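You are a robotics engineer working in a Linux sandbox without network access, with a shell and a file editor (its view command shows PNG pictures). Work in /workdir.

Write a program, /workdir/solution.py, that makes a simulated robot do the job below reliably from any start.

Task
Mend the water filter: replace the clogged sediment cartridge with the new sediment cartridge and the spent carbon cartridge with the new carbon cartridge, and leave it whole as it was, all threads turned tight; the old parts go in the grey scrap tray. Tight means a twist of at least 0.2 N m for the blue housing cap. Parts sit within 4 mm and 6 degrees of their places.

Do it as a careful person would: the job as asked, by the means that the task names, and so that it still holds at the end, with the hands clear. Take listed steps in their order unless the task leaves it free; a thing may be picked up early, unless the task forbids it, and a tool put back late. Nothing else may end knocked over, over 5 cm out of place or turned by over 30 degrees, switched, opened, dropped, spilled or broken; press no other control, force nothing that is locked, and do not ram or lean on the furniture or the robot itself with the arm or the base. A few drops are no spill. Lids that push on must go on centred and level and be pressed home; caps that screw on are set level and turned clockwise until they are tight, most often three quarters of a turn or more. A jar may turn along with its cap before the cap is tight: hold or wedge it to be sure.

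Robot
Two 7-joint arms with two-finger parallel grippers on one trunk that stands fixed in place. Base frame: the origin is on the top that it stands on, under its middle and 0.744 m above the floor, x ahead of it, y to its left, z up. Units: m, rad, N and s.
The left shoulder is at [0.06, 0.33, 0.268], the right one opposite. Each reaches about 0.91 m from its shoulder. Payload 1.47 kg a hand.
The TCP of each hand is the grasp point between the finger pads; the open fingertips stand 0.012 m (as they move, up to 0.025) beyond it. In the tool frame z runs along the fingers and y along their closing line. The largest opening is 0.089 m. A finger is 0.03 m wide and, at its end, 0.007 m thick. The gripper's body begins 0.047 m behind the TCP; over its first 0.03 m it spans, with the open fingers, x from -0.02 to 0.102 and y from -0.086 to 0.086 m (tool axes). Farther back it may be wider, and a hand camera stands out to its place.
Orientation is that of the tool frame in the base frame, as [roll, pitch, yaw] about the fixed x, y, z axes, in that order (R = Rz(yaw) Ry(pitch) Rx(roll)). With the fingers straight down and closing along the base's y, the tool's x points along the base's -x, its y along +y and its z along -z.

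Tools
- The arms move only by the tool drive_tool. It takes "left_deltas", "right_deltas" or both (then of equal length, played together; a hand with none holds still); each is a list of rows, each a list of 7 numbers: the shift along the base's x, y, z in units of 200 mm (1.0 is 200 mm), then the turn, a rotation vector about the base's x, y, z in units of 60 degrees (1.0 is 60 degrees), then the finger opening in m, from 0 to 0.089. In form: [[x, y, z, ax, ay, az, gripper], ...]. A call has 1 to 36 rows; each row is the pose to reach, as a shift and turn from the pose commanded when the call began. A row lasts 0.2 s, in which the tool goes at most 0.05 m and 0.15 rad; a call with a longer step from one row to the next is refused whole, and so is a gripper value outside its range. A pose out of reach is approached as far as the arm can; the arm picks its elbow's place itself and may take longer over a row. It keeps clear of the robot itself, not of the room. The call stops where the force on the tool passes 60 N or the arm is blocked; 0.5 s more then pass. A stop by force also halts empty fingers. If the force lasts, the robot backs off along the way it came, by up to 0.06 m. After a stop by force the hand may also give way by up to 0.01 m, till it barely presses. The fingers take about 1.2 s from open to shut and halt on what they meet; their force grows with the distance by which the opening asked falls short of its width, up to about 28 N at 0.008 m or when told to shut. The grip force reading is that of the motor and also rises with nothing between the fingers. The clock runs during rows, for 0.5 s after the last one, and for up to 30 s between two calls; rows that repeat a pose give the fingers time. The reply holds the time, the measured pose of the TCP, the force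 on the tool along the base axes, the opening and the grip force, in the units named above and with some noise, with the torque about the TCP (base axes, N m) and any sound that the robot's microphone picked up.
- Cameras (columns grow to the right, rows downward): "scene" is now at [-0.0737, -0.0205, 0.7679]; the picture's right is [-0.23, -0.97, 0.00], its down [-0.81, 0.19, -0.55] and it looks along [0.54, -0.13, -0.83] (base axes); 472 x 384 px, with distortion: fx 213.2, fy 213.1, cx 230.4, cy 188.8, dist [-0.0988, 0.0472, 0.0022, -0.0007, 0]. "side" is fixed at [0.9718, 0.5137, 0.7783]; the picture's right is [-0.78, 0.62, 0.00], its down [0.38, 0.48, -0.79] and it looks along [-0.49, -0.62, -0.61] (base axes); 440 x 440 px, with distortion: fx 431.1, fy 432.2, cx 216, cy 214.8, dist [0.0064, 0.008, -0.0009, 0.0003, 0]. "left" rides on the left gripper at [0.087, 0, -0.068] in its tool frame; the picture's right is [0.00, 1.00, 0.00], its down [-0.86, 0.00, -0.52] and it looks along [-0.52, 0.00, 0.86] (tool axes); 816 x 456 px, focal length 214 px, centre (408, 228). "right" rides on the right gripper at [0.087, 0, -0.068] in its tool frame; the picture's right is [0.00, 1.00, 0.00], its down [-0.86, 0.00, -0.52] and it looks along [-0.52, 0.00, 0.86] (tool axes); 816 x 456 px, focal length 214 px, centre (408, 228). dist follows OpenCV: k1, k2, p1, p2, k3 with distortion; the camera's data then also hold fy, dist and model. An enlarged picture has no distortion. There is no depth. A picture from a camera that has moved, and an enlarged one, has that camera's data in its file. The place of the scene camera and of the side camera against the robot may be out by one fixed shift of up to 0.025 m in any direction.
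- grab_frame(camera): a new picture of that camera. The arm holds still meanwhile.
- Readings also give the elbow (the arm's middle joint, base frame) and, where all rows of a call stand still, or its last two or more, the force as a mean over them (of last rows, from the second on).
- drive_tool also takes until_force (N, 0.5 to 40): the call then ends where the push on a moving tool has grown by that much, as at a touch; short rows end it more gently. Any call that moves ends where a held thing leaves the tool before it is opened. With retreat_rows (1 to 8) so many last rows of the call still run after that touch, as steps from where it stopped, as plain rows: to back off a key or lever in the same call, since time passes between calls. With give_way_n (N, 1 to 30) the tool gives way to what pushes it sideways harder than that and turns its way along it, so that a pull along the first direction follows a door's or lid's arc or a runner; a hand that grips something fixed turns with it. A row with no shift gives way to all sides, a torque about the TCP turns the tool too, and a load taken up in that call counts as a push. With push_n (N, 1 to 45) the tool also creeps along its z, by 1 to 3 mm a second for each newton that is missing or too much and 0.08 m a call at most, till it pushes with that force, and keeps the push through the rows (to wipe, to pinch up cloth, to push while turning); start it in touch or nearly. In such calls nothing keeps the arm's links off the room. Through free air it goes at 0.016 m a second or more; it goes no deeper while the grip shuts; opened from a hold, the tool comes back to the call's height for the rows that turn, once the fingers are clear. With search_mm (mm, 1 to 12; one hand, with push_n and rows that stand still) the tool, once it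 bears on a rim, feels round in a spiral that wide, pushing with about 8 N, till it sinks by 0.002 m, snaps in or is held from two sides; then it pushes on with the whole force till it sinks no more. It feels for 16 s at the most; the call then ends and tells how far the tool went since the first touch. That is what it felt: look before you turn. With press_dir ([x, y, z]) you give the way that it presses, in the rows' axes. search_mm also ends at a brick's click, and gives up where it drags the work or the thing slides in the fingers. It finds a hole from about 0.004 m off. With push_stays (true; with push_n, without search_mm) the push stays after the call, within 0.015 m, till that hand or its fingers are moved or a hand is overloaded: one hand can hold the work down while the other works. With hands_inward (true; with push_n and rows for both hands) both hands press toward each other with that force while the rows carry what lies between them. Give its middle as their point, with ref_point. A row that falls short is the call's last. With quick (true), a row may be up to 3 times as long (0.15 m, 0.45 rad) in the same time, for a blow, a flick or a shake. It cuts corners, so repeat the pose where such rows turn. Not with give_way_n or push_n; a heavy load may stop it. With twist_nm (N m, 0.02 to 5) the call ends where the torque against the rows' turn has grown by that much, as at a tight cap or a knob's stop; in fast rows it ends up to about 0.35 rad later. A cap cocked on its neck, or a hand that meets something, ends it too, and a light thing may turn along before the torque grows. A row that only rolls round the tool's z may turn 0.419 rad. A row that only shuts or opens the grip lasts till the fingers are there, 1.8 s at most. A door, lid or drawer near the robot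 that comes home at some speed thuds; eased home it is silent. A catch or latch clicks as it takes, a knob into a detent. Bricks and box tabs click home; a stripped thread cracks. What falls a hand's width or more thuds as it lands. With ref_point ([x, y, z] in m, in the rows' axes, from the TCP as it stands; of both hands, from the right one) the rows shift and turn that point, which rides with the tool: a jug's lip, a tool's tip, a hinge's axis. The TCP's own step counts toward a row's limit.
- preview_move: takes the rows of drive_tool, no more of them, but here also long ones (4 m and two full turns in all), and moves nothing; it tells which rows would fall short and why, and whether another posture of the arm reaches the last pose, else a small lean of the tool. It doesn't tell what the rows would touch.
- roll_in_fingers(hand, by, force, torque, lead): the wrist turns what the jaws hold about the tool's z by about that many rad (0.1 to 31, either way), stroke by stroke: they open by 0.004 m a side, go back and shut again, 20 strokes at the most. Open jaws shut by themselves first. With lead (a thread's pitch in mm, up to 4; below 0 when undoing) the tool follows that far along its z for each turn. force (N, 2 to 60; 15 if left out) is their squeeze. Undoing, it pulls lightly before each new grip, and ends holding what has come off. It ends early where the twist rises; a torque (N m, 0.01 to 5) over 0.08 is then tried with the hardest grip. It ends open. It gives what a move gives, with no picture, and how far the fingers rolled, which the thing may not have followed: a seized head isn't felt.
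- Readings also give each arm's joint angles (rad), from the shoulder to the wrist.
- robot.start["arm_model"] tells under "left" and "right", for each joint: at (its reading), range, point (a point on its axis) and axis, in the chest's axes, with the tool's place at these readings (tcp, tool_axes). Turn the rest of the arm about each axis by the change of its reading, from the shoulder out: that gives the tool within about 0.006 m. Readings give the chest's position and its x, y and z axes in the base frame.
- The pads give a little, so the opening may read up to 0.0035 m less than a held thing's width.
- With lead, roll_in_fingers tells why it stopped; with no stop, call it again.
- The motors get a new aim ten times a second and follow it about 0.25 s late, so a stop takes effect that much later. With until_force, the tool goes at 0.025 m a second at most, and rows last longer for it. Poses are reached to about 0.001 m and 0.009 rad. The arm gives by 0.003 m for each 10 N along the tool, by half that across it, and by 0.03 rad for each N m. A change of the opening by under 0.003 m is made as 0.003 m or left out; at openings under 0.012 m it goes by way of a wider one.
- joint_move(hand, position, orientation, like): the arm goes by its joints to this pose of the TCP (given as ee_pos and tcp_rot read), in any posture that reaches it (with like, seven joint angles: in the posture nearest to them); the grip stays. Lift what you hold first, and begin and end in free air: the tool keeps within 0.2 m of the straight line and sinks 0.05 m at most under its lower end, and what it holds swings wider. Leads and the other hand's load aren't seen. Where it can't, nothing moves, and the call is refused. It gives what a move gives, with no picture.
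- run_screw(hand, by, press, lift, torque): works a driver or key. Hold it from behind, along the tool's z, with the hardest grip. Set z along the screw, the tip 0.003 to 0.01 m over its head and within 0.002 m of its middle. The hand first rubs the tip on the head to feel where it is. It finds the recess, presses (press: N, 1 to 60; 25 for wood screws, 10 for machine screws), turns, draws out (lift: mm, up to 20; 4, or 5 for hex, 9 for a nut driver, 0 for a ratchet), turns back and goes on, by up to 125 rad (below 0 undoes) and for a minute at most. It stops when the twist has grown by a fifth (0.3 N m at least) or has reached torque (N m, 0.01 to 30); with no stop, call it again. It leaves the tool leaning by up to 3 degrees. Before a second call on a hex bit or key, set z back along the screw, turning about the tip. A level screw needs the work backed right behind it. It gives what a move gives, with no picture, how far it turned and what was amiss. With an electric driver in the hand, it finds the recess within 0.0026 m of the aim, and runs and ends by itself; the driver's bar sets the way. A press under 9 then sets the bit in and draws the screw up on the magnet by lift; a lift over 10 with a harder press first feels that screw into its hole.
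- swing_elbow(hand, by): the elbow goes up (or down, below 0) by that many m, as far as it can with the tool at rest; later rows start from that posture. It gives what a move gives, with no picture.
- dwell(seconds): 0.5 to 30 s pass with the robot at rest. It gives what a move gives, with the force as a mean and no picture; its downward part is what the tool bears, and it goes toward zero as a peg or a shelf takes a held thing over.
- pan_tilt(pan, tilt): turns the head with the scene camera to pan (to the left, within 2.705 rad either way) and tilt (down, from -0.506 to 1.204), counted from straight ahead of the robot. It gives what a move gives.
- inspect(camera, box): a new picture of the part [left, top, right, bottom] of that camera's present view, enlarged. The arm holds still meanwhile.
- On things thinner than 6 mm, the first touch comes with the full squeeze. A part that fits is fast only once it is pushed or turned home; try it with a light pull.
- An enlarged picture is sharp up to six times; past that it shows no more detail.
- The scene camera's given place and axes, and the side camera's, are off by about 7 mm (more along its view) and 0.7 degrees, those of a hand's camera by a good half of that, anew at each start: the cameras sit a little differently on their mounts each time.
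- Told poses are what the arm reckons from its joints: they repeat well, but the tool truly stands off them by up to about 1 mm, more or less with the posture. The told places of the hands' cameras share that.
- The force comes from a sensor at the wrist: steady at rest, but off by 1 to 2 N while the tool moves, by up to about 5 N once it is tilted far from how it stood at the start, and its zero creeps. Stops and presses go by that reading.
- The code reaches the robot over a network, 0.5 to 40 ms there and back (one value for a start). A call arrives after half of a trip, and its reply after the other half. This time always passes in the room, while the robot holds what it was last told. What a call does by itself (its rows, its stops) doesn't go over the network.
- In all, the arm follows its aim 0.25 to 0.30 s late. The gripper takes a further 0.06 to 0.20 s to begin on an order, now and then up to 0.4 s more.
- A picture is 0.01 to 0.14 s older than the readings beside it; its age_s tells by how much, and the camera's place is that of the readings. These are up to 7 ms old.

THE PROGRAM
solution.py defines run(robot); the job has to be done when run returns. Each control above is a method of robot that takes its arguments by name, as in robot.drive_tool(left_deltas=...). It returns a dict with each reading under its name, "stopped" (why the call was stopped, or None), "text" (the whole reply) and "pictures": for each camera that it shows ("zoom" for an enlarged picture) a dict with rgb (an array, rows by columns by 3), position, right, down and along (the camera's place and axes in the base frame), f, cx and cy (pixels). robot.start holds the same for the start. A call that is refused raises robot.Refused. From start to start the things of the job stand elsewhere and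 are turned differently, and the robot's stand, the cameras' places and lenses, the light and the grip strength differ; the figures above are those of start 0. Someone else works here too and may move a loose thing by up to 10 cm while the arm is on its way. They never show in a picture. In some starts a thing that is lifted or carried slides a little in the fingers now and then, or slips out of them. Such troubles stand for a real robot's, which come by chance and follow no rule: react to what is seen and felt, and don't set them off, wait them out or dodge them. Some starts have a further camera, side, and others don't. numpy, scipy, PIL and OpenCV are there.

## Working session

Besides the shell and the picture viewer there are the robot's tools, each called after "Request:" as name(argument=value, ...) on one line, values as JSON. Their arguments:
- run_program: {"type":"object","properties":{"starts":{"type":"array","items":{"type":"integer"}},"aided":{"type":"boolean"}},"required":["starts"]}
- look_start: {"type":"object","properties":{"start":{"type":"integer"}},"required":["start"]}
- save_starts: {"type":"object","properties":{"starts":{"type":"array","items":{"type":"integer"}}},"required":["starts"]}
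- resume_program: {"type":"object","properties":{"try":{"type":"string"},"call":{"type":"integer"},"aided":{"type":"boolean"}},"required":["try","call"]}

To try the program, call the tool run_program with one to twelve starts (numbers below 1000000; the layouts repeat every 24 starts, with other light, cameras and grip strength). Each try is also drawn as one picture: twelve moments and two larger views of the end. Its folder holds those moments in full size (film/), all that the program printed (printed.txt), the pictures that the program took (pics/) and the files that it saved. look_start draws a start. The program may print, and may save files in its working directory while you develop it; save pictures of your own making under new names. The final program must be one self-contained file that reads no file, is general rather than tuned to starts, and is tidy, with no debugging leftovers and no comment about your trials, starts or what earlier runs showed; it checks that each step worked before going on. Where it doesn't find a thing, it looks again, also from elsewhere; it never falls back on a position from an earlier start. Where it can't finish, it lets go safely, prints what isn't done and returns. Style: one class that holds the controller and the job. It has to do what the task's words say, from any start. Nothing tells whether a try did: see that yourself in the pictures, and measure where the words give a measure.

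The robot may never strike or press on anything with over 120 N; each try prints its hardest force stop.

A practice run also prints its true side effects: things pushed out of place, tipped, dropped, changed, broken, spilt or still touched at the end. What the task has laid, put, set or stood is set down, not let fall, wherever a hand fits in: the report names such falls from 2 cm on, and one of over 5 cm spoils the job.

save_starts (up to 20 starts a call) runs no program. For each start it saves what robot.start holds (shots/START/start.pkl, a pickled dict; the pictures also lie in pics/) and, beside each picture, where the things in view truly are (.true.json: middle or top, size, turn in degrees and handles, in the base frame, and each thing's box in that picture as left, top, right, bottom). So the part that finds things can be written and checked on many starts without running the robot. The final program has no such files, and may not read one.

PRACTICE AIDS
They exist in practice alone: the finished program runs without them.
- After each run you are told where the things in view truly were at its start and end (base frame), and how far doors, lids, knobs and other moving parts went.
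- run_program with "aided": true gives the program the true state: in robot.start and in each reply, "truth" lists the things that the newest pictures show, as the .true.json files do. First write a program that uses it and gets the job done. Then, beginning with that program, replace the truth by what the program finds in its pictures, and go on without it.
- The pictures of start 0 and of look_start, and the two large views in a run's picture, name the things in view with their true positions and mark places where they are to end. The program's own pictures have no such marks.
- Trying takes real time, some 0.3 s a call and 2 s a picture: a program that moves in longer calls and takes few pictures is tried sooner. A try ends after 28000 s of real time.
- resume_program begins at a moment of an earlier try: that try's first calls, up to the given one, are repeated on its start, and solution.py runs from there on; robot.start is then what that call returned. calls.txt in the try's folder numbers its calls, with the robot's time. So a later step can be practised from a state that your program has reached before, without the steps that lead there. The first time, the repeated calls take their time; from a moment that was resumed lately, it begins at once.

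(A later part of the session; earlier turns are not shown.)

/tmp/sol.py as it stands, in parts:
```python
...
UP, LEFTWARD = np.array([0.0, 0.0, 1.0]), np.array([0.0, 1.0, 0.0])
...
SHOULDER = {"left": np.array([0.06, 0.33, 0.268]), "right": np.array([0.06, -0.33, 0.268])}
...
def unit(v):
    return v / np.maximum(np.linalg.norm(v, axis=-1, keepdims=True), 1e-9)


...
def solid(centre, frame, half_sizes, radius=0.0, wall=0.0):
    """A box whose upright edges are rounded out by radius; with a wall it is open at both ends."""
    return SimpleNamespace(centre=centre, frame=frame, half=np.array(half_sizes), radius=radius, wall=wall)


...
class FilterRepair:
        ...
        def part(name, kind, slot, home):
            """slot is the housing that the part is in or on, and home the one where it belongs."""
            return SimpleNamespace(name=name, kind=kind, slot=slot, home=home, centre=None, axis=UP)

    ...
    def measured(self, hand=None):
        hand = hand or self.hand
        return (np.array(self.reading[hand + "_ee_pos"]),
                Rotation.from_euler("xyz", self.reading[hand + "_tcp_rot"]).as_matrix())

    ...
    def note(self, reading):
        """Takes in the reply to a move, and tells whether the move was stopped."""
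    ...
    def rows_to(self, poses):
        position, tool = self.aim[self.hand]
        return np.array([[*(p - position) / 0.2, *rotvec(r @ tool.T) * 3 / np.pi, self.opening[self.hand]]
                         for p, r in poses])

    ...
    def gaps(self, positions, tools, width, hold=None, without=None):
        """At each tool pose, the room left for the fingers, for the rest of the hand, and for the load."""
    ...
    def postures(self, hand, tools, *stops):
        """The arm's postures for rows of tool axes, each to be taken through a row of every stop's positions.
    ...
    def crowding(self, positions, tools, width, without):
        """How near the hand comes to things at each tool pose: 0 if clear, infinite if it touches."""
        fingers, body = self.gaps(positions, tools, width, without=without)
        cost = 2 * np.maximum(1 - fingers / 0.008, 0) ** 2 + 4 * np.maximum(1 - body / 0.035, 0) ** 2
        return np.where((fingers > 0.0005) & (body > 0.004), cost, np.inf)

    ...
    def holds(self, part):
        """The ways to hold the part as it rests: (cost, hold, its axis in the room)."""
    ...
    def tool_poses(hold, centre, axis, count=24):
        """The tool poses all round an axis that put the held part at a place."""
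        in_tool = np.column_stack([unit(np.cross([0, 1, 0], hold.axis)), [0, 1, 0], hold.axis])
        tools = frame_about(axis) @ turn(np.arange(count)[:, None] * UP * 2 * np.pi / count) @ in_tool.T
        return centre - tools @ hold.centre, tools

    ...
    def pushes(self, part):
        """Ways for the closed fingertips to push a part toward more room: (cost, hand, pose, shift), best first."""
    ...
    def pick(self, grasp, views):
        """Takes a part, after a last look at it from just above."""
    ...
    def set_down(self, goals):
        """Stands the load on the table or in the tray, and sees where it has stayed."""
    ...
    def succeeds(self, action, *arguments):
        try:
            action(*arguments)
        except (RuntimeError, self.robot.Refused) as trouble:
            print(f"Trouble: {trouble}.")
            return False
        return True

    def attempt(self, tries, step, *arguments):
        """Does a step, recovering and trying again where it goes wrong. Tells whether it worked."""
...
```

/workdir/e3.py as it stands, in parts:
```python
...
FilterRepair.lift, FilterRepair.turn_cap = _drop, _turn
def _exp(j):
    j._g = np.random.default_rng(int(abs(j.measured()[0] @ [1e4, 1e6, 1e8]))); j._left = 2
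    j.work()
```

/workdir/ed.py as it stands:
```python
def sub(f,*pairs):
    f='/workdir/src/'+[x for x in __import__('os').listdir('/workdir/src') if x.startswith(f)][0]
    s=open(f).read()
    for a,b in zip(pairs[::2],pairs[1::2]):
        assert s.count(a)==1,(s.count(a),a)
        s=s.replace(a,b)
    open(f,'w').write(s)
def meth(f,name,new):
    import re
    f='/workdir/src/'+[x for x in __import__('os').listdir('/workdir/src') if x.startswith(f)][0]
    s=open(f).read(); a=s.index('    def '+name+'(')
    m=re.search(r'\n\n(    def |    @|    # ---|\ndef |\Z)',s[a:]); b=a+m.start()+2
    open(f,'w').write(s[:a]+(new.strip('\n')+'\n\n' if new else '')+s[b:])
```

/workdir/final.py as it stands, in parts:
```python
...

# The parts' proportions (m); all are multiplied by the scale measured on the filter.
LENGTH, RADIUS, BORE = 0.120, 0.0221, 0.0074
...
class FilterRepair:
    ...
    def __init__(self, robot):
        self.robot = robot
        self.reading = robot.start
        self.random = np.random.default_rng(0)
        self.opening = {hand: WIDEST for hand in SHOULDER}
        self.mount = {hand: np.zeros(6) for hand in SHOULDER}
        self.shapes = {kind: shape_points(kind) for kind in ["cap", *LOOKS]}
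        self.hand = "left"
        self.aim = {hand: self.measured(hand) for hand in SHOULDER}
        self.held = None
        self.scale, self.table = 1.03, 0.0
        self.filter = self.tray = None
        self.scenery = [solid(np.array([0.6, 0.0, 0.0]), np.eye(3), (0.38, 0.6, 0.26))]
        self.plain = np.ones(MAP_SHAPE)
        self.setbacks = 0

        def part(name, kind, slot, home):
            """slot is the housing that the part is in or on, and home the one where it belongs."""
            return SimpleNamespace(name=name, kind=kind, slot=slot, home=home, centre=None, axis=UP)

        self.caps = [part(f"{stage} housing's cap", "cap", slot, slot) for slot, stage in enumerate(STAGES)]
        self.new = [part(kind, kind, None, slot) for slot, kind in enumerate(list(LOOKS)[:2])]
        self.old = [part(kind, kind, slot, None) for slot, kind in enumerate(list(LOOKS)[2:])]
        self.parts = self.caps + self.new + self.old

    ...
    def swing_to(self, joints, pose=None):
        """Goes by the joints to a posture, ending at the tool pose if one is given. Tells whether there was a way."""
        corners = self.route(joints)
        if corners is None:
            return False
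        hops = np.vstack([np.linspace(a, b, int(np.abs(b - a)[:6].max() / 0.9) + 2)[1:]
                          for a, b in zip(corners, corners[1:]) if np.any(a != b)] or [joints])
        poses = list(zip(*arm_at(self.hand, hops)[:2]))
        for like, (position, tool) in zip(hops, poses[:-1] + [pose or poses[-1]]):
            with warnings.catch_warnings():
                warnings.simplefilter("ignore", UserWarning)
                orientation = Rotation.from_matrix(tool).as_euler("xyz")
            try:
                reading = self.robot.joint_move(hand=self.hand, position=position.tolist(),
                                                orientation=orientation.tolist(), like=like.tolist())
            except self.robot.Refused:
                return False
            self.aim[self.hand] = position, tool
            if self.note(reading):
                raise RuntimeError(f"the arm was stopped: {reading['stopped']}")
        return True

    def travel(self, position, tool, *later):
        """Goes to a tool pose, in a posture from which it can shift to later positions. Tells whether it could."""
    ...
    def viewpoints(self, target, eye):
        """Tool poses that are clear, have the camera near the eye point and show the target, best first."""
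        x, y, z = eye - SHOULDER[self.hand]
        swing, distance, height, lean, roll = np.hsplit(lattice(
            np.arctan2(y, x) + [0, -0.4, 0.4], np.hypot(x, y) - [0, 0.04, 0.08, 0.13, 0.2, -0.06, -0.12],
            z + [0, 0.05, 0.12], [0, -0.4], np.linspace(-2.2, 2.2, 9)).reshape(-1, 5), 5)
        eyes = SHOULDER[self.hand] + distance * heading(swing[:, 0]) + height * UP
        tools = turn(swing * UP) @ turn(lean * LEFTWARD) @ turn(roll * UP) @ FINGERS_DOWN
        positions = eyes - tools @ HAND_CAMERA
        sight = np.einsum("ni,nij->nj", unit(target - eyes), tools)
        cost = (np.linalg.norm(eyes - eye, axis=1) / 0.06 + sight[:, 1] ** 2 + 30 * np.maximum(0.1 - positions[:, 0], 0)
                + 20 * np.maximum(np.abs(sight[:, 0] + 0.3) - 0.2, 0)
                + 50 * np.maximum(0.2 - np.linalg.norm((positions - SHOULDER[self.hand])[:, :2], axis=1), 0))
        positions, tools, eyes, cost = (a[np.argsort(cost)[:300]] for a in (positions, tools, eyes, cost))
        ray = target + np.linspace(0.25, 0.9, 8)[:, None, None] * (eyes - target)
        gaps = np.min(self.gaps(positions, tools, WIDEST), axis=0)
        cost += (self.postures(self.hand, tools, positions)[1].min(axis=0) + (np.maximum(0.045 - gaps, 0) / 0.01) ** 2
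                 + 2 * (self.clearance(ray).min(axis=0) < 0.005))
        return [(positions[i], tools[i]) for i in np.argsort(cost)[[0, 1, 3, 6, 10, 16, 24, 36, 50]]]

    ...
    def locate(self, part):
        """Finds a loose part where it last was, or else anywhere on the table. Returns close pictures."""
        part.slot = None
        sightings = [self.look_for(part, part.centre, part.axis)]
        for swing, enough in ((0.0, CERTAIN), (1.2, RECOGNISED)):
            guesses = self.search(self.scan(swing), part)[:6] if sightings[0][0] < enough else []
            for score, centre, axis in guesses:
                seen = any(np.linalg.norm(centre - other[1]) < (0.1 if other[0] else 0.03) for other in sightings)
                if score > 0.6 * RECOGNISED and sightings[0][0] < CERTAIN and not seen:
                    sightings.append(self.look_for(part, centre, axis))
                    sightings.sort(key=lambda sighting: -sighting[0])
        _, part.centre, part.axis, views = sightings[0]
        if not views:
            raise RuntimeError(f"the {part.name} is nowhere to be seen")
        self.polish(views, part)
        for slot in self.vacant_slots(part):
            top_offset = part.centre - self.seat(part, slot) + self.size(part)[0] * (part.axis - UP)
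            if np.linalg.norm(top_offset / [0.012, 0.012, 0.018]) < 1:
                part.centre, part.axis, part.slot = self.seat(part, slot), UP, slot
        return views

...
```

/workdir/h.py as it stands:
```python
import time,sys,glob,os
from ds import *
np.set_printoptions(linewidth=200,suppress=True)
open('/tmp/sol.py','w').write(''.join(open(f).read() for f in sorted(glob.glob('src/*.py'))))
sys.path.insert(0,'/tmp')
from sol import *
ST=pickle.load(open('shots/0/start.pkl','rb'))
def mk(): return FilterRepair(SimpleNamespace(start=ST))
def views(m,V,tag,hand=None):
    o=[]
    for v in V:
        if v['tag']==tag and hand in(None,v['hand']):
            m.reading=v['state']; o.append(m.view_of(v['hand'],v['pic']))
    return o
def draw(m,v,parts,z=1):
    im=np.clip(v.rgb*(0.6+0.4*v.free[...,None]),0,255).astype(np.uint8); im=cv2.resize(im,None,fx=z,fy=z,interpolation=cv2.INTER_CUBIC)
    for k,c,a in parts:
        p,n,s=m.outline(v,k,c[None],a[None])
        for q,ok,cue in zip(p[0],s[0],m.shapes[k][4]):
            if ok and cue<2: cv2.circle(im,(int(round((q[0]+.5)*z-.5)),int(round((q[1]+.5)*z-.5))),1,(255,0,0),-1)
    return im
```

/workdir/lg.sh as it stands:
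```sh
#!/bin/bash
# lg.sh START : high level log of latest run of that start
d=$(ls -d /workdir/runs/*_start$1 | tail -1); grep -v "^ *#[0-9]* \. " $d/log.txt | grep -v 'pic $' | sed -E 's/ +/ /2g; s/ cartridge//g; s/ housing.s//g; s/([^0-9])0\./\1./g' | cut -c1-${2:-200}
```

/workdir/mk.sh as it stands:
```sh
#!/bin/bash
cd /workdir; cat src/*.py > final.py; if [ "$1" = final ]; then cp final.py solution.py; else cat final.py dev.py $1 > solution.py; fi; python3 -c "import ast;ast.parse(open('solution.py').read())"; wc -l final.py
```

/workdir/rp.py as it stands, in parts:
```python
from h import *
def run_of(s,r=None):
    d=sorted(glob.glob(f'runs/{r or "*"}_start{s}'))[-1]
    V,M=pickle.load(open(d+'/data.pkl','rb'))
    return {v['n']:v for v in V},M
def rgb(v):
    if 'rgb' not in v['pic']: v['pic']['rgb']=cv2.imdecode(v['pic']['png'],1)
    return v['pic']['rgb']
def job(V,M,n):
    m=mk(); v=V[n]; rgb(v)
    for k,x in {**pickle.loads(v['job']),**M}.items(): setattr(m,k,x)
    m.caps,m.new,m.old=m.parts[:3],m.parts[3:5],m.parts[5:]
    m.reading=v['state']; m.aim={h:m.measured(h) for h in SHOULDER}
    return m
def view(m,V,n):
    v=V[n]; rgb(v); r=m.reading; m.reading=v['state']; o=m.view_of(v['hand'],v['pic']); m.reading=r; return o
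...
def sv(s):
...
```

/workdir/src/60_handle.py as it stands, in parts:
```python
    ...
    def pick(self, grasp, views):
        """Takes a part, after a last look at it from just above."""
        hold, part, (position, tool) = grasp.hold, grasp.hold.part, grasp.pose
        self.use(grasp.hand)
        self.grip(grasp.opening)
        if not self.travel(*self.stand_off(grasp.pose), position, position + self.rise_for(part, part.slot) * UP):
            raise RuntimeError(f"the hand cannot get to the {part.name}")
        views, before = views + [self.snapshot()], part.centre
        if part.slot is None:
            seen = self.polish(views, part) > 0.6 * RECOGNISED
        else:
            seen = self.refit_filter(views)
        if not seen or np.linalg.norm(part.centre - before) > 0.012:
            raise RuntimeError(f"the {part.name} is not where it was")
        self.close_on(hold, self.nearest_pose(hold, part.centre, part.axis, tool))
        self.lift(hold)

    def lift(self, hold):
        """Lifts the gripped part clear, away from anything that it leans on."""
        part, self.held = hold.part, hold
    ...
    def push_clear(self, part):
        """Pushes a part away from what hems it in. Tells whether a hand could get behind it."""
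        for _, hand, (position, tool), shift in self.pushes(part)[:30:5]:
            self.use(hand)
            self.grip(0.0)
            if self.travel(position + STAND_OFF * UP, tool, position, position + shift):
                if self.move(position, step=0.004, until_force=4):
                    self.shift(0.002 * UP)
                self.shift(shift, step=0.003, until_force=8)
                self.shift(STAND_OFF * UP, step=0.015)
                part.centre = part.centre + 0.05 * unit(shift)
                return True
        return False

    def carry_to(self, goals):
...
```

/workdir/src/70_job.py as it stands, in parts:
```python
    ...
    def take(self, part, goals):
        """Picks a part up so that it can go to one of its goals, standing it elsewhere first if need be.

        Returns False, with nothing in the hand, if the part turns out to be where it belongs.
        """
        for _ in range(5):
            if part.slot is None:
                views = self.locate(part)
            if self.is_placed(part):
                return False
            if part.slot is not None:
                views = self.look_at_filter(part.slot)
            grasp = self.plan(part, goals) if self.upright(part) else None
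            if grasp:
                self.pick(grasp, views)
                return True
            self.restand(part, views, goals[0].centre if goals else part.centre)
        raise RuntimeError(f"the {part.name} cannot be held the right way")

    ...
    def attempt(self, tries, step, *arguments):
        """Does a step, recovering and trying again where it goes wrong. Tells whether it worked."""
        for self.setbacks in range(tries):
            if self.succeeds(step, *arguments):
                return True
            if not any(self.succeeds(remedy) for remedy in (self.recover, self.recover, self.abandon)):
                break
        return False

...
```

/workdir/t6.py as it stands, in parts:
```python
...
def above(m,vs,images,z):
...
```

View /workdir/v/a.png

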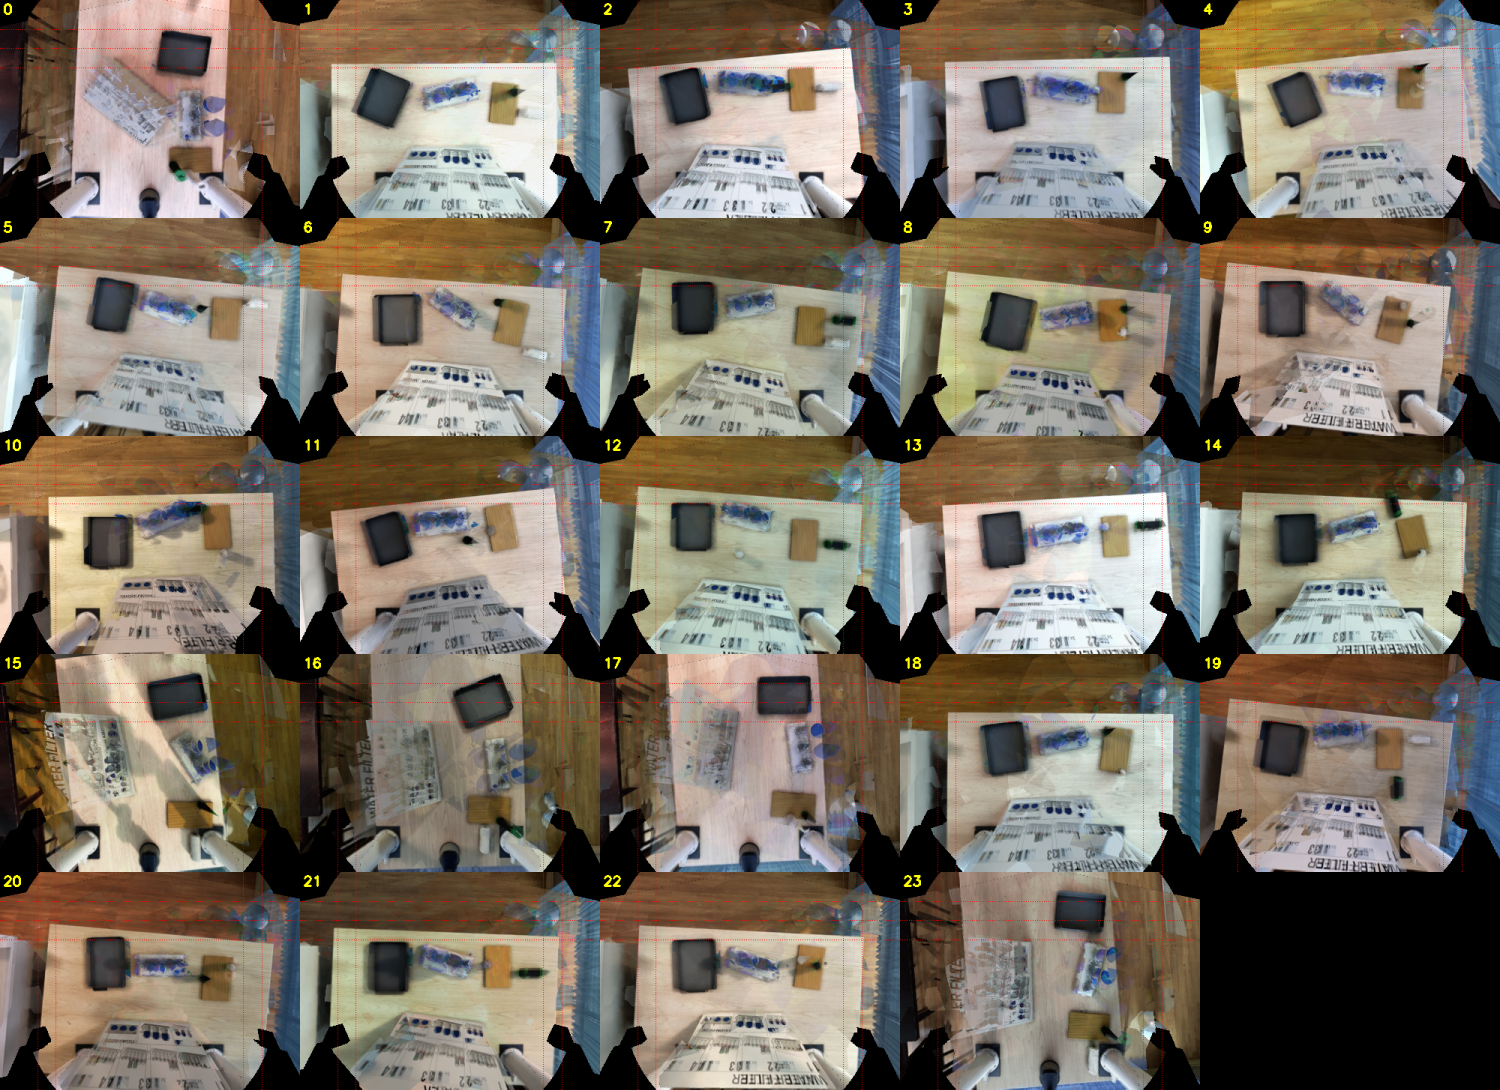

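```bash
cd /workdir && cp -r src src_b4 && cat > /tmp/e.py <<'E'
import sys; sys.path.insert(0,'/workdir')
from ed import *
sub('00','''# The parts' proportions (m);''','''# How far to either side a hand goes for a close look (m); what stands beside the table is not known.
SIDEWAYS = 0.46

# The parts' proportions (m);''')
sub('50','''        cost = (np.linalg.norm(eyes - eye, axis=1) / 0.06 + sight[:, 1] ** 2 + 30 * np.maximum(0.1 - positions[:, 0], 0)
                + 20 * np.maximum(np.abs(sight[:, 0] + 0.3) - 0.2, 0)
''','''        cost = (np.linalg.norm(eyes - eye, axis=1) / 0.06
                + sight[:, 1] ** 2 + 20 * np.maximum(np.abs(sight[:, 0] + 0.3) - 0.2, 0)
                + 30 * np.maximum(0.1 - positions[:, 0], 0) + 300 * np.maximum(np.abs(positions[:, 1]) - SIDEWAYS, 0)
''','''        if not views:
            raise RuntimeError(f"the {part.name} is nowhere''','''        if not views:
            self.setbacks += 2
            raise RuntimeError(f"the {part.name} is nowhere''')
sub('10','''            if self.note(reading):
                raise RuntimeError(f"the arm was stopped''','''            if self.note(reading):
                here = self.measured()[0]
                ahead = (here + 0.09 * unit((position - here) * [1, 1, 0])) * [1, 1, 0]
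                self.scenery.append(solid(ahead, np.eye(3), (0, 0, here[2]), 0.02))
                raise RuntimeError(f"the arm was stopped''')
sub('60','''"""Takes a part, after a last look at it from just above."""''','''"""Takes a part, after a last look at it from just above. Tells whether the hand could get to it."""''',
'''            raise RuntimeError(f"the hand cannot get to the {part.name}")
        views, before = views +''','''            return False
        views, before = views +''',
'''        self.lift(hold)

    def lift''','''        self.lift(hold)
        return True

    def lift''')
sub('70','''            if grasp:
                self.pick(grasp, views)
                return True''','''            if grasp and self.pick(grasp, views):
                return True''','''            if grasp:
                self.pick(grasp, views)
                self.set_down(goals)''','''            if grasp and self.pick(grasp, views):
                self.set_down(goals)''',
'''        for self.setbacks in range(tries):
            if self.succeeds(step, *arguments):
                return True
''','''        self.setbacks = 0
        while self.setbacks < tries:
            if self.succeeds(step, *arguments):
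                return True
            self.setbacks += 1
''')
E
python3 /tmp/e.py; ./lg.sh 63 230 | sed -n 1,50p; ./lg.sh 18 230 | grep -n -A14 "forced drop" | head -60
```

```text
> survey
 > scan .0000
  #3 pic TRUE three stage [.51, -.217, .056]y32t0 new sediment[.045, -.231, .015]y91t90 new carbon c[.257, -.269, .065]y-41t0 resin cartri[.586, -.184, .087]y32t0 blue housing[.437, -.278, .142]y32t0 blue housing[.512, -.231, .142
  #18 pic TRUE grey scrap t[.817, -.143, .008]y11t0
  #20 pic TRUE bo[.201, -.215, -.003]y0t0
 = calibrate -> True s1.042 z-.0069 (7.2s)
 = orient_filter -> None [ .5121 -.2301 6.847 ] (.0s)
 = find_tray -> solid[ .812 -.144 .011] (.4s)
 = find_leaflet -> [solid[.502 .19 .123],solid[ .488 .254 -.007]] (1.8s)
 = search <new carbon None [. . 1.]> -> [[.6447,[ .2569 -.2693 .0636],[. . 1.]],[.6244,[ .2561 -.2679 .0666],[-.0042 -.0117 .9999]],[.0890,[ .2251 -.2436 .0576],[-.4951 .3375 -.8006]]..32] (12.3s)
 = search <new sediment None [. . 1.]> -> [[.3923,[ .0375 -.2254 .0278],[ .9705 -.076 -.229 ]],[.3911,[ .0487 -.229 .0171],[.9992 .0394 . ]],[.3231,[.0215 .0738 .0584],[-.5392 -.2004 .818 ]]..32] (11.7s)
> stand_up <new sediment [ .0375 -.2254 .0278] [ .97 -.08 -.23]>
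 > locate <new sediment [ .0375 -.2254 .0278] [ .97 -.08 -.23]>
  = search <new sediment [ .0375 -.2254 .0278] [ .97 -.08 -.23]> [ .0375 -.2254 .0278] -> [[.5419,[ .0453 -.2311 .0144],[.9995 .0312 . ]],[.5099,[ .0453 -.2313 .0146],[ .9997 .0248 -.0058]],[.2462,[-.0117 -.3225 .0351],[ .0173 .93
  = polish <new sediment [ .0452 -.2318 .0146] [1. .03 . ]> -> .6174 (.1s)
 > restand <new sediment [ .0452 -.2318 .0146] [1. .03 . ]> [V,V,V] [ .4379 -.277 .0879]
  = plan <new sediment [ .0452 -.2318 .0146] [1. .03 . ]> -> plan(left c4.57 hold([.0508 . .0311],[-.949 -. -.315]) open .070 [[ .1031 -.2268 .0278],z[-.31 -.25 -.92]]) (1.6s)
  > pick plan(left c4.57 hold([.0508 . .0311],[-.949 -. -.315]) open .070 [[ .1031 -.2268 .0278],z[-.31 -.25 -.92]]) [V,V,V]
   !! pick: the hand cannot get to the new sediment
Trouble: the hand cannot get to the new sediment.
> recover
 = refit_filter -> True [ .5122 -.2301 6.8475] (.7s)
> stand_up <new sediment [ .0452 -.2318 .0146] [1. .03 . ]>
 > locate <new sediment [ .0452 -.2318 .0146] [1. .03 . ]>
  = search <new sediment [ .0452 -.2318 .0146] [1. .03 . ]> [ .0452 -.2318 .0146] -> [[.5389,[ .0452 -.2322 .0151],[-.9996 -.0272 . ]],[.5384,[ .0459 -.2312 .016 ],[.9996 .0288 . ]],[.5357,[ .0443 -.2316 .0154],[.9997 .0226 . ]]..
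  = polish <new sediment [ .0457 -.2315 .0149] [1. .02 .01]> -> .6071 (.1s)
 > restand <new sediment [ .0457 -.2315 .0149] [1. .02 .01]> [V,V,V] [ .438 -.2771 .0879]
  = plan <new sediment [ .0457 -.2315 .0149] [1. .02 .01]> -> plan(left c4.80 hold([.0508 . .0311],[-.949 -. -.315]) open .070 [[ .1035 -.2267 .0285],z[-.3 -.25 -.92]]) (1.7s)
  > pick plan(left c4.80 hold([.0508 . .0311],[-.949 -. -.315]) open .070 [[ .1035 -.2267 .0285],z[-.3 -.25 -.92]]) [V,V,V]
   !! pick: the hand cannot get to the new sediment
Trouble: the hand cannot get to the new sediment.
> recover
 = refit_filter -> True [ .5118 -.2303 6.8487] (.7s)
> stand_up <new sediment [ .0457 -.2315 .0149] [1. .02 .01]>
 > locate <new sediment [ .0457 -.2315 .0149] [1. .02 .01]>
  = search <new sediment [ .0457 -.2315 .0149] [1. .02 .01]> [ .0457 -.2315 .0149] -> [[.5671,[ .0456 -.231 .0151],[.9993 .0362 . ]],[.5632,[ .046 -.2319 .0141],[-.9997 -.0243 . ]],[.5423,[ .0455 -.2313 .0146],[ .9995 .0303 -.0085
  = polish <new sediment [ .0454 -.2314 .0148] [1. .03 .01]> -> .6027 (.1s)
 > restand <new sediment [ .0454 -.2314 .0148] [1. .03 .01]> [V,V,V] [ .4376 -.2774 .0879]
  = plan <new sediment [ .0454 -.2314 .0148] [1. .03 .01]> -> plan(left c4.61 hold([.0508 . .0311],[-.949 -. -.315]) open .070 [[ .1032 -.2265 .0283],z[-.3 -.25 -.92]]) (1.5s)
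  > pick plan(left c4.61 hold([.0508 . .0311],[-.949 -. -.315]) open .070 [[ .1032 -.2265 .0283],z[-.3 -.25 -.92]]) [V,V,V]
   !! pick: the hand cannot get to the new sediment
Trouble: the hand cannot get to the new sediment.
> recover
 = refit_filter -> True [ .5119 -.2305 6.8487] (.7s)
> stand_up <new carbon [ .2569 -.2693 .0636] [. . 1.]>
 > locate <new carbon [ .2569 -.2693 .0636] [. . 1.]>
  = search <new carbon [ .2569 -.2693 .0636] [. . 1.]> [ .2569 -.2693 .0636] -> [[.7983,[ .257 -.2688 .0635],[. . 1.]],[.7966,[ .2567 -.2691 .0636],[. . 1.]],[.7787,[ .2566 -.2679 .0674],[-.0043 .0012 1. ]]..16] (1.0s)
  = polish <new carbon [ .2564 -.2688 .065 ] [. . 1.]> -> .7024 (.1s)
> open_housing 0
 > unscrew <sediment cap [ .4377 -.2775 .144 ] [. . 1.]>
28:The forced drop sediment housi [-.02 -.05 . ]
29-  !! unscrew: the sediment cap slipped out of the fingers
30-Trouble: the sediment cap slipped out of the fingers.
31-> recover
32- #83 pic TRUE blue housing[.195, -.251, .023]y-95t90
33- = refit_filter -> True [ .6029 -.0636 8.0592] (.5s)
34-> open_housing 0
35- > stand_up <sediment cap [ .6031 -.191 .0285] [. . 1.]>
36-  > locate <sediment cap [ .6031 -.191 .0285] [. . 1.]>
37-   = search <sediment cap [ .6031 -.191 .0285] [. . 1.]> [ .6031 -.191 .0285] -> [[.4136,[ .6509 -.0457 .0695],[-.4818 -.596 .6423]],[.4038,[ .6507 -.0435 .0696],[-.4569 -.6176 .6401]],[.4037,[ .6525 -.0368 .0694],[-.6185 -.0699 .
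38-   = search <sediment cap [ .6509 -.0457 .0695] [-.48 -.6 .64]> [ .6509 -.0457 .0695] -> [[.2157,[ .497 -.0114 .0314],[ .3792 -.4324 .8181]],[.2111,[ .6031 -.0648 .1321],[. . 1.]],[.1969,[ .5002 -.0164 .0307],[ .2584 -.4316 .8642]
39-   > scan .0000
40-   = search <sediment cap [ .6509 -.0457 .0695] [-.48 -.6 .64]> -> [[.5353,[ .2281 -.0927 .0288],[.2723 .2266 .9351]],[.5347,[ .2282 -.0915 .0283],[.2437 .223 .9439]],[.4796,[ .2322 -.002 .027 ],[ .2786 -.0122 .9603]]..34] (21.9s)
41-   = search <sediment cap [ .2281 -.0927 .0288] [.27 .23 .94]> [ .2281 -.0927 .0288] -> [[.2024,[ .1815 -.2491 .0373],[-.2038 .26 .9439]],[.1802,[ .1826 -.2502 .0328],[-.1977 .2594 .9453]],[.1235,[ .1712 -.2462 .03 ],[-.9804 .1516
42-   = search <sediment cap [ .2322 -.002 .027 ] [ .28 -.01 .96]> [ .2322 -.002 .027 ] -> [[.0718,[ .2239 -.027 .0448],[.4688 .7067 .5299]],[.0691,[ .2335 -.055 .0268],[-.2711 -.015 .9624]],[.0658,[ .2235 -.0701 .052 ],[.3817 .7263 
```

```bash
cd /workdir && grep -n "preview\|REFUSED" runs/019_start63/log.txt | cut -c1-330 | head -8; cat > t21.py <<'E'
from rp import *
for s,pi in (('63',3),('18',0)):
    V,M=run_of(s,'019'); ns=sorted(V); m=job(V,M,ns[-1]); p=m.parts[pi]; print(s,p.centre,p.axis,[ (b.centre.round(3),b.half) for b in m.scenery])
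    t=time.time(); o=m.pushes(p); print(len(o),time.time()-t)
    for c,h,(pos,tool),sh in o[:30:5]: print(round(c,2),h,pos.round(3),tool[:,2].round(2),sh.round(3))
    print([(n,V[n]['hand'][0],np.round(V[n]['pic']['position'],2).tolist()) for n in ns[-8:]])
E
python3 t21.py
```

```text
254:    #182 preview left hand would fall short: row 1, 2 (row 1: the arm would meet the robot's body; short by 0.042 m and 0.0 rad; no clear posture reaches the last pose from here; it does with the tool turned by [-0.454, 0.052, 0.244] rad about the base axes)
256:    #184 preview left hand would fall short: row 1, 2 (row 1: the arm would meet the robot's body; short by 0.042 m and 0.0 rad; no clear posture reaches the last pose from here; it does with the tool turned by [-0.454, 0.052, 0.244] rad about the base axes)
63 [ 0.0456818  -0.23159483  0.01479522] [0.99965828 0.02342352 0.01160444] [(array([0.502, 0.19 , 0.123]), array([0.21 , 0.15 , 0.008])), (array([ 0.488,  0.254, -0.007]), array([0.13      , 0.06      , 0.12958593]))]
15 1.923598289489746
2.72 left [ 0.069 -0.251  0.052] [-0.31 -0.72 -0.62] [-0.029  0.069  0.   ]
3.21 left [ 0.036 -0.254  0.059] [-0.25 -0.6  -0.76] [0.029 0.069 0.   ]
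6.63 right [ 0.038 -0.251  0.057] [-0.3  -0.72 -0.62] [0.029 0.069 0.   ]
[(255, 'r', [-0.12, -0.24, 0.28]), (264, 'r', [0.55, -0.29, 0.34]), (266, 'r', [0.47, -0.17, 0.34]), (268, 'r', [0.27, -0.19, 0.28]), (270, 'r', [0.15, -0.04, 0.33]), (274, 'r', [-0.18, -0.21, 0.28]), (282, 'r', [0.55, -0.29, 0.34]), (284, 'r', [0.47, -0.17, 0.34])]
18 [ 0.19368069 -0.2510107   0.02206201] [ 0.99660377 -0.08196722  0.00789254] [(array([ 0.211, -0.013,  0.115]), array([0.21 , 0.15 , 0.008])), (array([ 0.147, -0.016, -0.011]), array([0.13      , 0.06      , 0.12690604]))]
2 2.222273349761963
6.04 right [ 0.186 -0.232  0.072] [-0.3   0.72 -0.62] [ 0.029 -0.069  0.   ]
[(218, 'r', [0.07, -0.17, 0.4]), (223, 'r', [0.53, -0.08, 0.33]), (225, 'r', [0.67, -0.05, 0.34]), (228, 'r', [0.36, -0.26, 0.28]), (230, 'r', [0.25, -0.34, 0.33]), (233, 'r', [0.07, -0.11, 0.4]), (239, 'r', [0.53, -0.08, 0.33]), (241, 'r', [0.67, -0.05, 0.34])]
```

```bash
cd /workdir && cat > t22.py <<'E'
from rp import *
V,M=run_of('63','019'); ns=sorted(V); m=job(V,M,ns[10]); p=m.parts[3]; p.centre=np.array([0.0457,-0.2316,0.0148]); p.axis=unit(np.array([1,0.02,0.]))
out=[]
for c,hold,axis in m.holds(p):
    pos,tools=m.tool_poses(hold,p.centre,axis,48)
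    ok=tools[:,2,2]<-0.25
    if not ok.any(): continue
    pos,tools=pos[ok],tools[ok]
    cr=m.crowding(pos,tools,hold.width+0.012,p)
    st={h:m.postures(h,tools,pos,pos+0.065*UP)[1].min(axis=0) for h in SHOULDER}
    f,b=m.gaps(pos,tools,hold.width+0.012,without=p)
    for i in np.flatnonzero(np.isfinite(cr)):
        out.append((pos[i].round(4).tolist(),tools[i].round(4).tolist(),f"{c:.1f} z{tools[i,:,2].round(2)} x{tools[i,:,0].round(1)} cr{cr[i]:.1f} f{f[i]:.3f} b{b[i]:.3f} L{st['left'][i]:.1f} R{st['right'][i]:.1f}"))
print(len(out))
open('e4.py','w').write('_C='+repr(out)+'''
def _exp(j):
    for p,t,s in _C:
        r=''
        for h in SHOULDER:
            j.hand=h; j.opening[h]=0.058
            x=j.robot.r.preview_move(**{h+'_deltas':j.rows_to([(np.array(p),Rotation.from_matrix(np.array(t)).as_matrix())]).tolist()})['text']
            r+=' -' if 'no clear posture' in x or 'no posture' in x else ' '+h[0].upper()
        print(s,r)
    print(x)
''')
E
python3 t22.py && ./mk.sh e4.py
```

```text
24
1666 final.py
```

Request:
run_program(starts=[63], aided=true)

```text
start 63: the program ran to its end; ended at 0 s after 48 calls; force stops 0; side effects: none; picture: runs/020_start63/film.png
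truly, at the start (base frame, m): three stage water filter middle [0.51, -0.217, 0.056], turned 32.0 degrees; new sediment cartridge middle [0.045, -0.231, 0.015], turned 91.0 degrees; new carbon cartridge middle [0.257, -0.269, 0.065], turned -41.0 degrees; resin cartridge middle [0.586, -0.184, 0.087], turned 32.0 degrees; blue housing cap middle [0.437, -0.278, 0.142], turned 32.0 degrees; blue housing cap middle [0.512, -0.231, 0.142], turned 32.0 degrees; blue housing cap middle [0.586, -0.184, 0.142], turned 32.0 degrees; clogged sediment cartridge middle [0.437, -0.278, 0.087], turned 32.0 degrees; spent carbon cartridge middle [0.512, -0.231, 0.087], turned 32.0 degrees; filter scrap top [0.817, -0.143, -0.004], turned 11.0 degrees; cartridge board middle [0.201, -0.215, -0.003], turned 0.0 degrees; water filter leaflet middle [0.496, 0.209, 0.125], turned 12.0 degrees
truly, at the end (base frame, m): three stage water filter middle [0.51, -0.217, 0.056], turned 32.0 degrees; new sediment cartridge middle [0.045, -0.231, 0.015], turned 91.0 degrees; new carbon cartridge middle [0.257, -0.269, 0.065], turned -41.0 degrees; resin cartridge middle [0.586, -0.184, 0.087], turned 32.0 degrees; blue housing cap middle [0.437, -0.278, 0.142], turned 32.0 degrees; blue housing cap middle [0.512, -0.231, 0.142], turned 32.0 degrees; blue housing cap middle [0.586, -0.184, 0.142], turned 32.0 degrees; clogged sediment cartridge middle [0.437, -0.278, 0.087], turned 32.0 degrees; spent carbon cartridge middle [0.512, -0.231, 0.087], turned 32.0 degrees; filter scrap top [0.817, -0.143, -0.004], turned 11.0 degrees; cartridge board middle [0.201, -0.215, -0.003], turned 0.0 degrees; water filter leaflet middle [0.496, 0.209, 0.125], turned 12.0 degrees
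 sim 0.0 wall 12
```

```bash
cd /workdir && cat $(ls -d runs/*_start63 | tail -1)/log.txt | cut -c1-500
```

```text
0.1 z[ 0.5  -0.1  -0.86] x[-0.9 -0.1 -0.5] cr3.1 f0.001 b0.012 Linf R9.5  - -
0.1 z[ 0.5  -0.1  -0.86] x[0.9 0.1 0.5] cr3.1 f0.001 b0.012 Linf R4.8  - -
0.1 z[ 0.32 -0.24 -0.92] x[-0.9 -0.1 -0.3] cr3.5 f0.001 b0.010 Linf Rinf  - -
0.1 z[ 0.32 -0.24 -0.92] x[0.9 0.1 0.3] cr3.5 f0.001 b0.010 Linf Rinf  - -
0.7 z[ 0.5  -0.1  -0.86] x[-0.9 -0.1 -0.5] cr2.1 f0.001 b0.021 Linf Rinf  - -
0.7 z[-0.5  -0.12 -0.86] x[-0.9  0.   0.5] cr3.5 f0.001 b0.010 L0.4 R4.4  - -
0.7 z[ 0.5  -0.1  -0.86] x[0.9 0.1 0.5] cr1.5 f0.001 b0.031 Linf R4.9  - -
0.7 z[-0.31 -0.25 -0.92] x[ 1.  -0.1 -0.3] cr3.8 f0.001 b0.008 L0.3 Rinf  - -
0.7 z[ 0.32 -0.12 -0.94] x[-0.9 -0.1 -0.3] cr1.5 f0.003 b0.020 Linf Rinf  - -
0.7 z[ 0.32 -0.24 -0.92] x[-0.9 -0.1 -0.3] cr1.8 f0.001 b0.026 Linf Rinf  - -
0.7 z[-0.31 -0.25 -0.92] x[-1.   0.1  0.3] cr3.8 f0.001 b0.008 L0.4 Rinf  - -
0.7 z[ 0.32 -0.12 -0.94] x[0.9 0.1 0.3] cr1.5 f0.003 b0.020 Linf Rinf  - -
0.7 z[ 0.32 -0.24 -0.92] x[0.9 0.1 0.3] cr1.8 f0.001 b0.026 Linf Rinf  - -
1.0 z[ 0.5  -0.1  -0.86] x[-0.9 -0.1 -0.5] cr2.1 f0.001 b0.021 Linf R4.0  - -
1.0 z[-0.5  -0.12 -0.86] x[-0.9  0.   0.5] cr2.4 f0.001 b0.018 L0.4 R4.3  - -
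1.0 z[ 0.5  -0.1  -0.86] x[0.9 0.1 0.5] cr1.5 f0.001 b0.035 Linf R4.9  - -
1.0 z[-0.31 -0.25 -0.92] x[ 1.  -0.1 -0.3] cr2.8 f0.001 b0.015 L0.3 Rinf  - -
1.0 z[-0.31 -0.13 -0.94] x[ 0.9 -0.  -0.3] cr3.1 f0.003 b0.008 L0.3 Rinf  - -
1.0 z[ 0.32 -0.12 -0.94] x[-0.9 -0.1 -0.3] cr0.8 f0.003 b0.028 Linf Rinf  - -
1.0 z[ 0.32 -0.24 -0.92] x[-0.9 -0.1 -0.3] cr1.5 f0.001 b0.034 Linf Rinf  - -
1.0 z[-0.31 -0.25 -0.92] x[-1.   0.1  0.3] cr2.8 f0.001 b0.015 L0.4 Rinf  - -
1.0 z[-0.31 -0.13 -0.94] x[-0.9  0.   0.3] cr3.1 f0.003 b0.008 L0.3 Rinf  - -
1.0 z[ 0.32 -0.12 -0.94] x[0.9 0.1 0.3] cr0.9 f0.003 b0.028 Linf Rinf  - -
1.0 z[ 0.32 -0.24 -0.92] x[0.9 0.1 0.3] cr1.5 f0.001 b0.034 Linf Rinf  - -
right hand would fall short: row 1 (row 1: the arm would meet the robot's body; short by 0.325 m and 2.059 rad; no clear posture reaches the last pose from here)
```

```bash
cd /workdir && cat > /tmp/e.py <<'E'
import sys; sys.path.insert(0,'/workdir')
from ed import *
sub('50','''                + 30 * np.maximum(0.1 - positions[:, 0], 0) + 300 * np.maximum(np.abs(positions[:, 1]) - SIDEWAYS, 0)
''','''                + 600 * np.maximum(0.1 - positions[:, 0], 0) ** 2
                + 300 * np.maximum(np.abs(positions[:, 1]) - SIDEWAYS, 0)
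''')
E
python3 /tmp/e.py; cat > e5.py <<'E'
def _exp(j):
    j.attempt(2, j.survey)
    for part in j.new: j.attempt(3, j.stand_up, part)
E
cat > rs.py <<'E'
# rs.py START@RUN n 'code' : e6.py restores the job's state at picture n, then runs code
from rp import *
V,M=run_of(*sys.argv[1].split('@')); v=V[int(sys.argv[2])]
st={**pickle.loads(v['job']),**M}; st['plain']=st['plain'].astype(np.float16)
import zlib
open('e6.py','w').write('import zlib as _z\n_S='+repr(zlib.compress(pickle.dumps(st)))+'''
def _exp(j):
    for k,x in _pickle.loads(_z.decompress(_S)).items(): setattr(j,k,x)
    j.plain=j.plain.astype(float); j.caps,j.new,j.old=j.parts[:3],j.parts[3:5],j.parts[5:]
    '''+sys.argv[3]+'\n')
E
./mk.sh e5.py; sed -n 80,92p runs/019_start18/calls.txt | cut -c1-150
```

```text
1667 final.py
80 158.5 s joint_move
81 160.1 s joint_move
82 162.1 s drive_tool
83 162.1 s grab_frame
84 163.9 s joint_move
85 163.9 s grab_frame
86 167.3 s joint_move
87 167.3 s grab_frame
88 171.5 s joint_move
89 171.5 s grab_frame
90 174.9 s joint_move
91 175.0 s grab_frame
92 176.7 s joint_move
```

Request:
run_program(starts=[63,5], aided=true)

```text
start 63: the program ran to its end; ended at 257 s after 322 calls; force stops 0; side effects: none; picture: runs/021_start63/film.png
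truly, at the start (base frame, m): three stage water filter middle [0.51, -0.217, 0.056], turned 32.0 degrees; new sediment cartridge middle [0.045, -0.231, 0.015], turned 91.0 degrees; new carbon cartridge middle [0.257, -0.269, 0.065], turned -41.0 degrees; resin cartridge middle [0.586, -0.184, 0.087], turned 32.0 degrees; blue housing cap middle [0.437, -0.278, 0.142], turned 32.0 degrees; blue housing cap middle [0.512, -0.231, 0.142], turned 32.0 degrees; blue housing cap middle [0.586, -0.184, 0.142], turned 32.0 degrees; clogged sediment cartridge middle [0.437, -0.278, 0.087], turned 32.0 degrees; spent carbon cartridge middle [0.512, -0.231, 0.087], turned 32.0 degrees; filter scrap top [0.817, -0.143, -0.004], turned 11.0 degrees; cartridge board middle [0.201, -0.215, -0.003], turned 0.0 degrees; water filter leaflet middle [0.496, 0.209, 0.125], turned 12.0 degrees
truly, at the end (base frame, m): three stage water filter middle [0.51, -0.217, 0.056], turned 32.0 degrees; new sediment cartridge middle [0.045, -0.231, 0.015], turned 91.0 degrees; new carbon cartridge middle [0.257, -0.269, 0.065], turned -41.0 degrees; resin cartridge middle [0.586, -0.184, 0.087], turned 32.0 degrees; blue housing cap middle [0.437, -0.278, 0.142], turned 32.0 degrees; blue housing cap middle [0.512, -0.231, 0.142], turned 32.0 degrees; blue housing cap middle [0.586, -0.184, 0.142], turned 32.0 degrees; clogged sediment cartridge middle [0.437, -0.278, 0.087], turned 32.0 degrees; spent carbon cartridge middle [0.512, -0.231, 0.087], turned 32.0 degrees; filter scrap top [0.817, -0.143, -0.004], turned 11.0 degrees; cartridge board middle [0.201, -0.215, -0.003], turned 0.0 degrees
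Trouble: there is no free way for the arm. | Trouble: the filter was not found again. | Trouble: the filter was not found again. | Trouble: no hand can grip the new sediment cartridge where it is. | Trouble: no hand can grip the new sediment cartridge where it is. |  sim 257.0 wall 435

start 5: the program ran to its end; ended at 105 s after 50 calls; force stops 0; side effects: none; picture: runs/021_start5/film.png
truly, at the start (base frame, m): three stage water filter middle [0.578, -0.077, 0.06], turned 70.0 degrees; new sediment cartridge middle [0.601, -0.551, 0.021], turned -5.0 degrees; new carbon cartridge middle [0.573, -0.271, 0.059], turned 108.0 degrees; resin cartridge middle [0.615, -0.007, 0.09], turned 70.0 degrees; blue housing cap middle [0.559, -0.165, 0.145], turned -160.0 degrees; blue housing cap middle [0.587, -0.086, 0.144], turned 167.0 degrees; blue housing cap middle [0.615, -0.007, 0.143], turned 70.0 degrees; clogged sediment cartridge middle [0.559, -0.165, 0.09], turned 70.0 degrees; spent carbon cartridge middle [0.587, -0.086, 0.09], turned 70.0 degrees; filter scrap top [0.593, 0.194, 0.004], turned 79.0 degrees; water filter leaflet middle [0.217, -0.052, 0.133], turned 82.0 degrees; cartridge board middle [0.518, -0.401, 0.005], turned 86.0 degrees; grey scrap tray middle [0.593, 0.194, 0.018], turned 79.0 degrees
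truly, at the end (base frame, m): three stage water filter middle [0.578, -0.077, 0.06], turned 70.0 degrees; new sediment cartridge middle [0.562, -0.395, 0.07], turned -49.0 degrees; new carbon cartridge middle [0.573, -0.271, 0.059], turned 108.0 degrees; resin cartridge middle [0.615, -0.007, 0.09], turned 70.0 degrees; blue housing cap middle [0.559, -0.165, 0.145], turned -160.0 degrees; blue housing cap middle [0.587, -0.086, 0.144], turned 167.0 degrees; blue housing cap middle [0.615, -0.007, 0.143], turned 70.0 degrees; clogged sediment cartridge middle [0.559, -0.165, 0.09], turned 70.0 degrees; spent carbon cartridge middle [0.587, -0.086, 0.09], turned 70.0 degrees; filter scrap top [0.593, 0.194, 0.004], turned 79.0 degrees; cartridge board middle [0.518, -0.401, 0.005], turned 86.0 degrees; water filter leaflet middle [0.217, -0.052, 0.133], turned 82.0 degrees
 sim 105.5 wall 124
```

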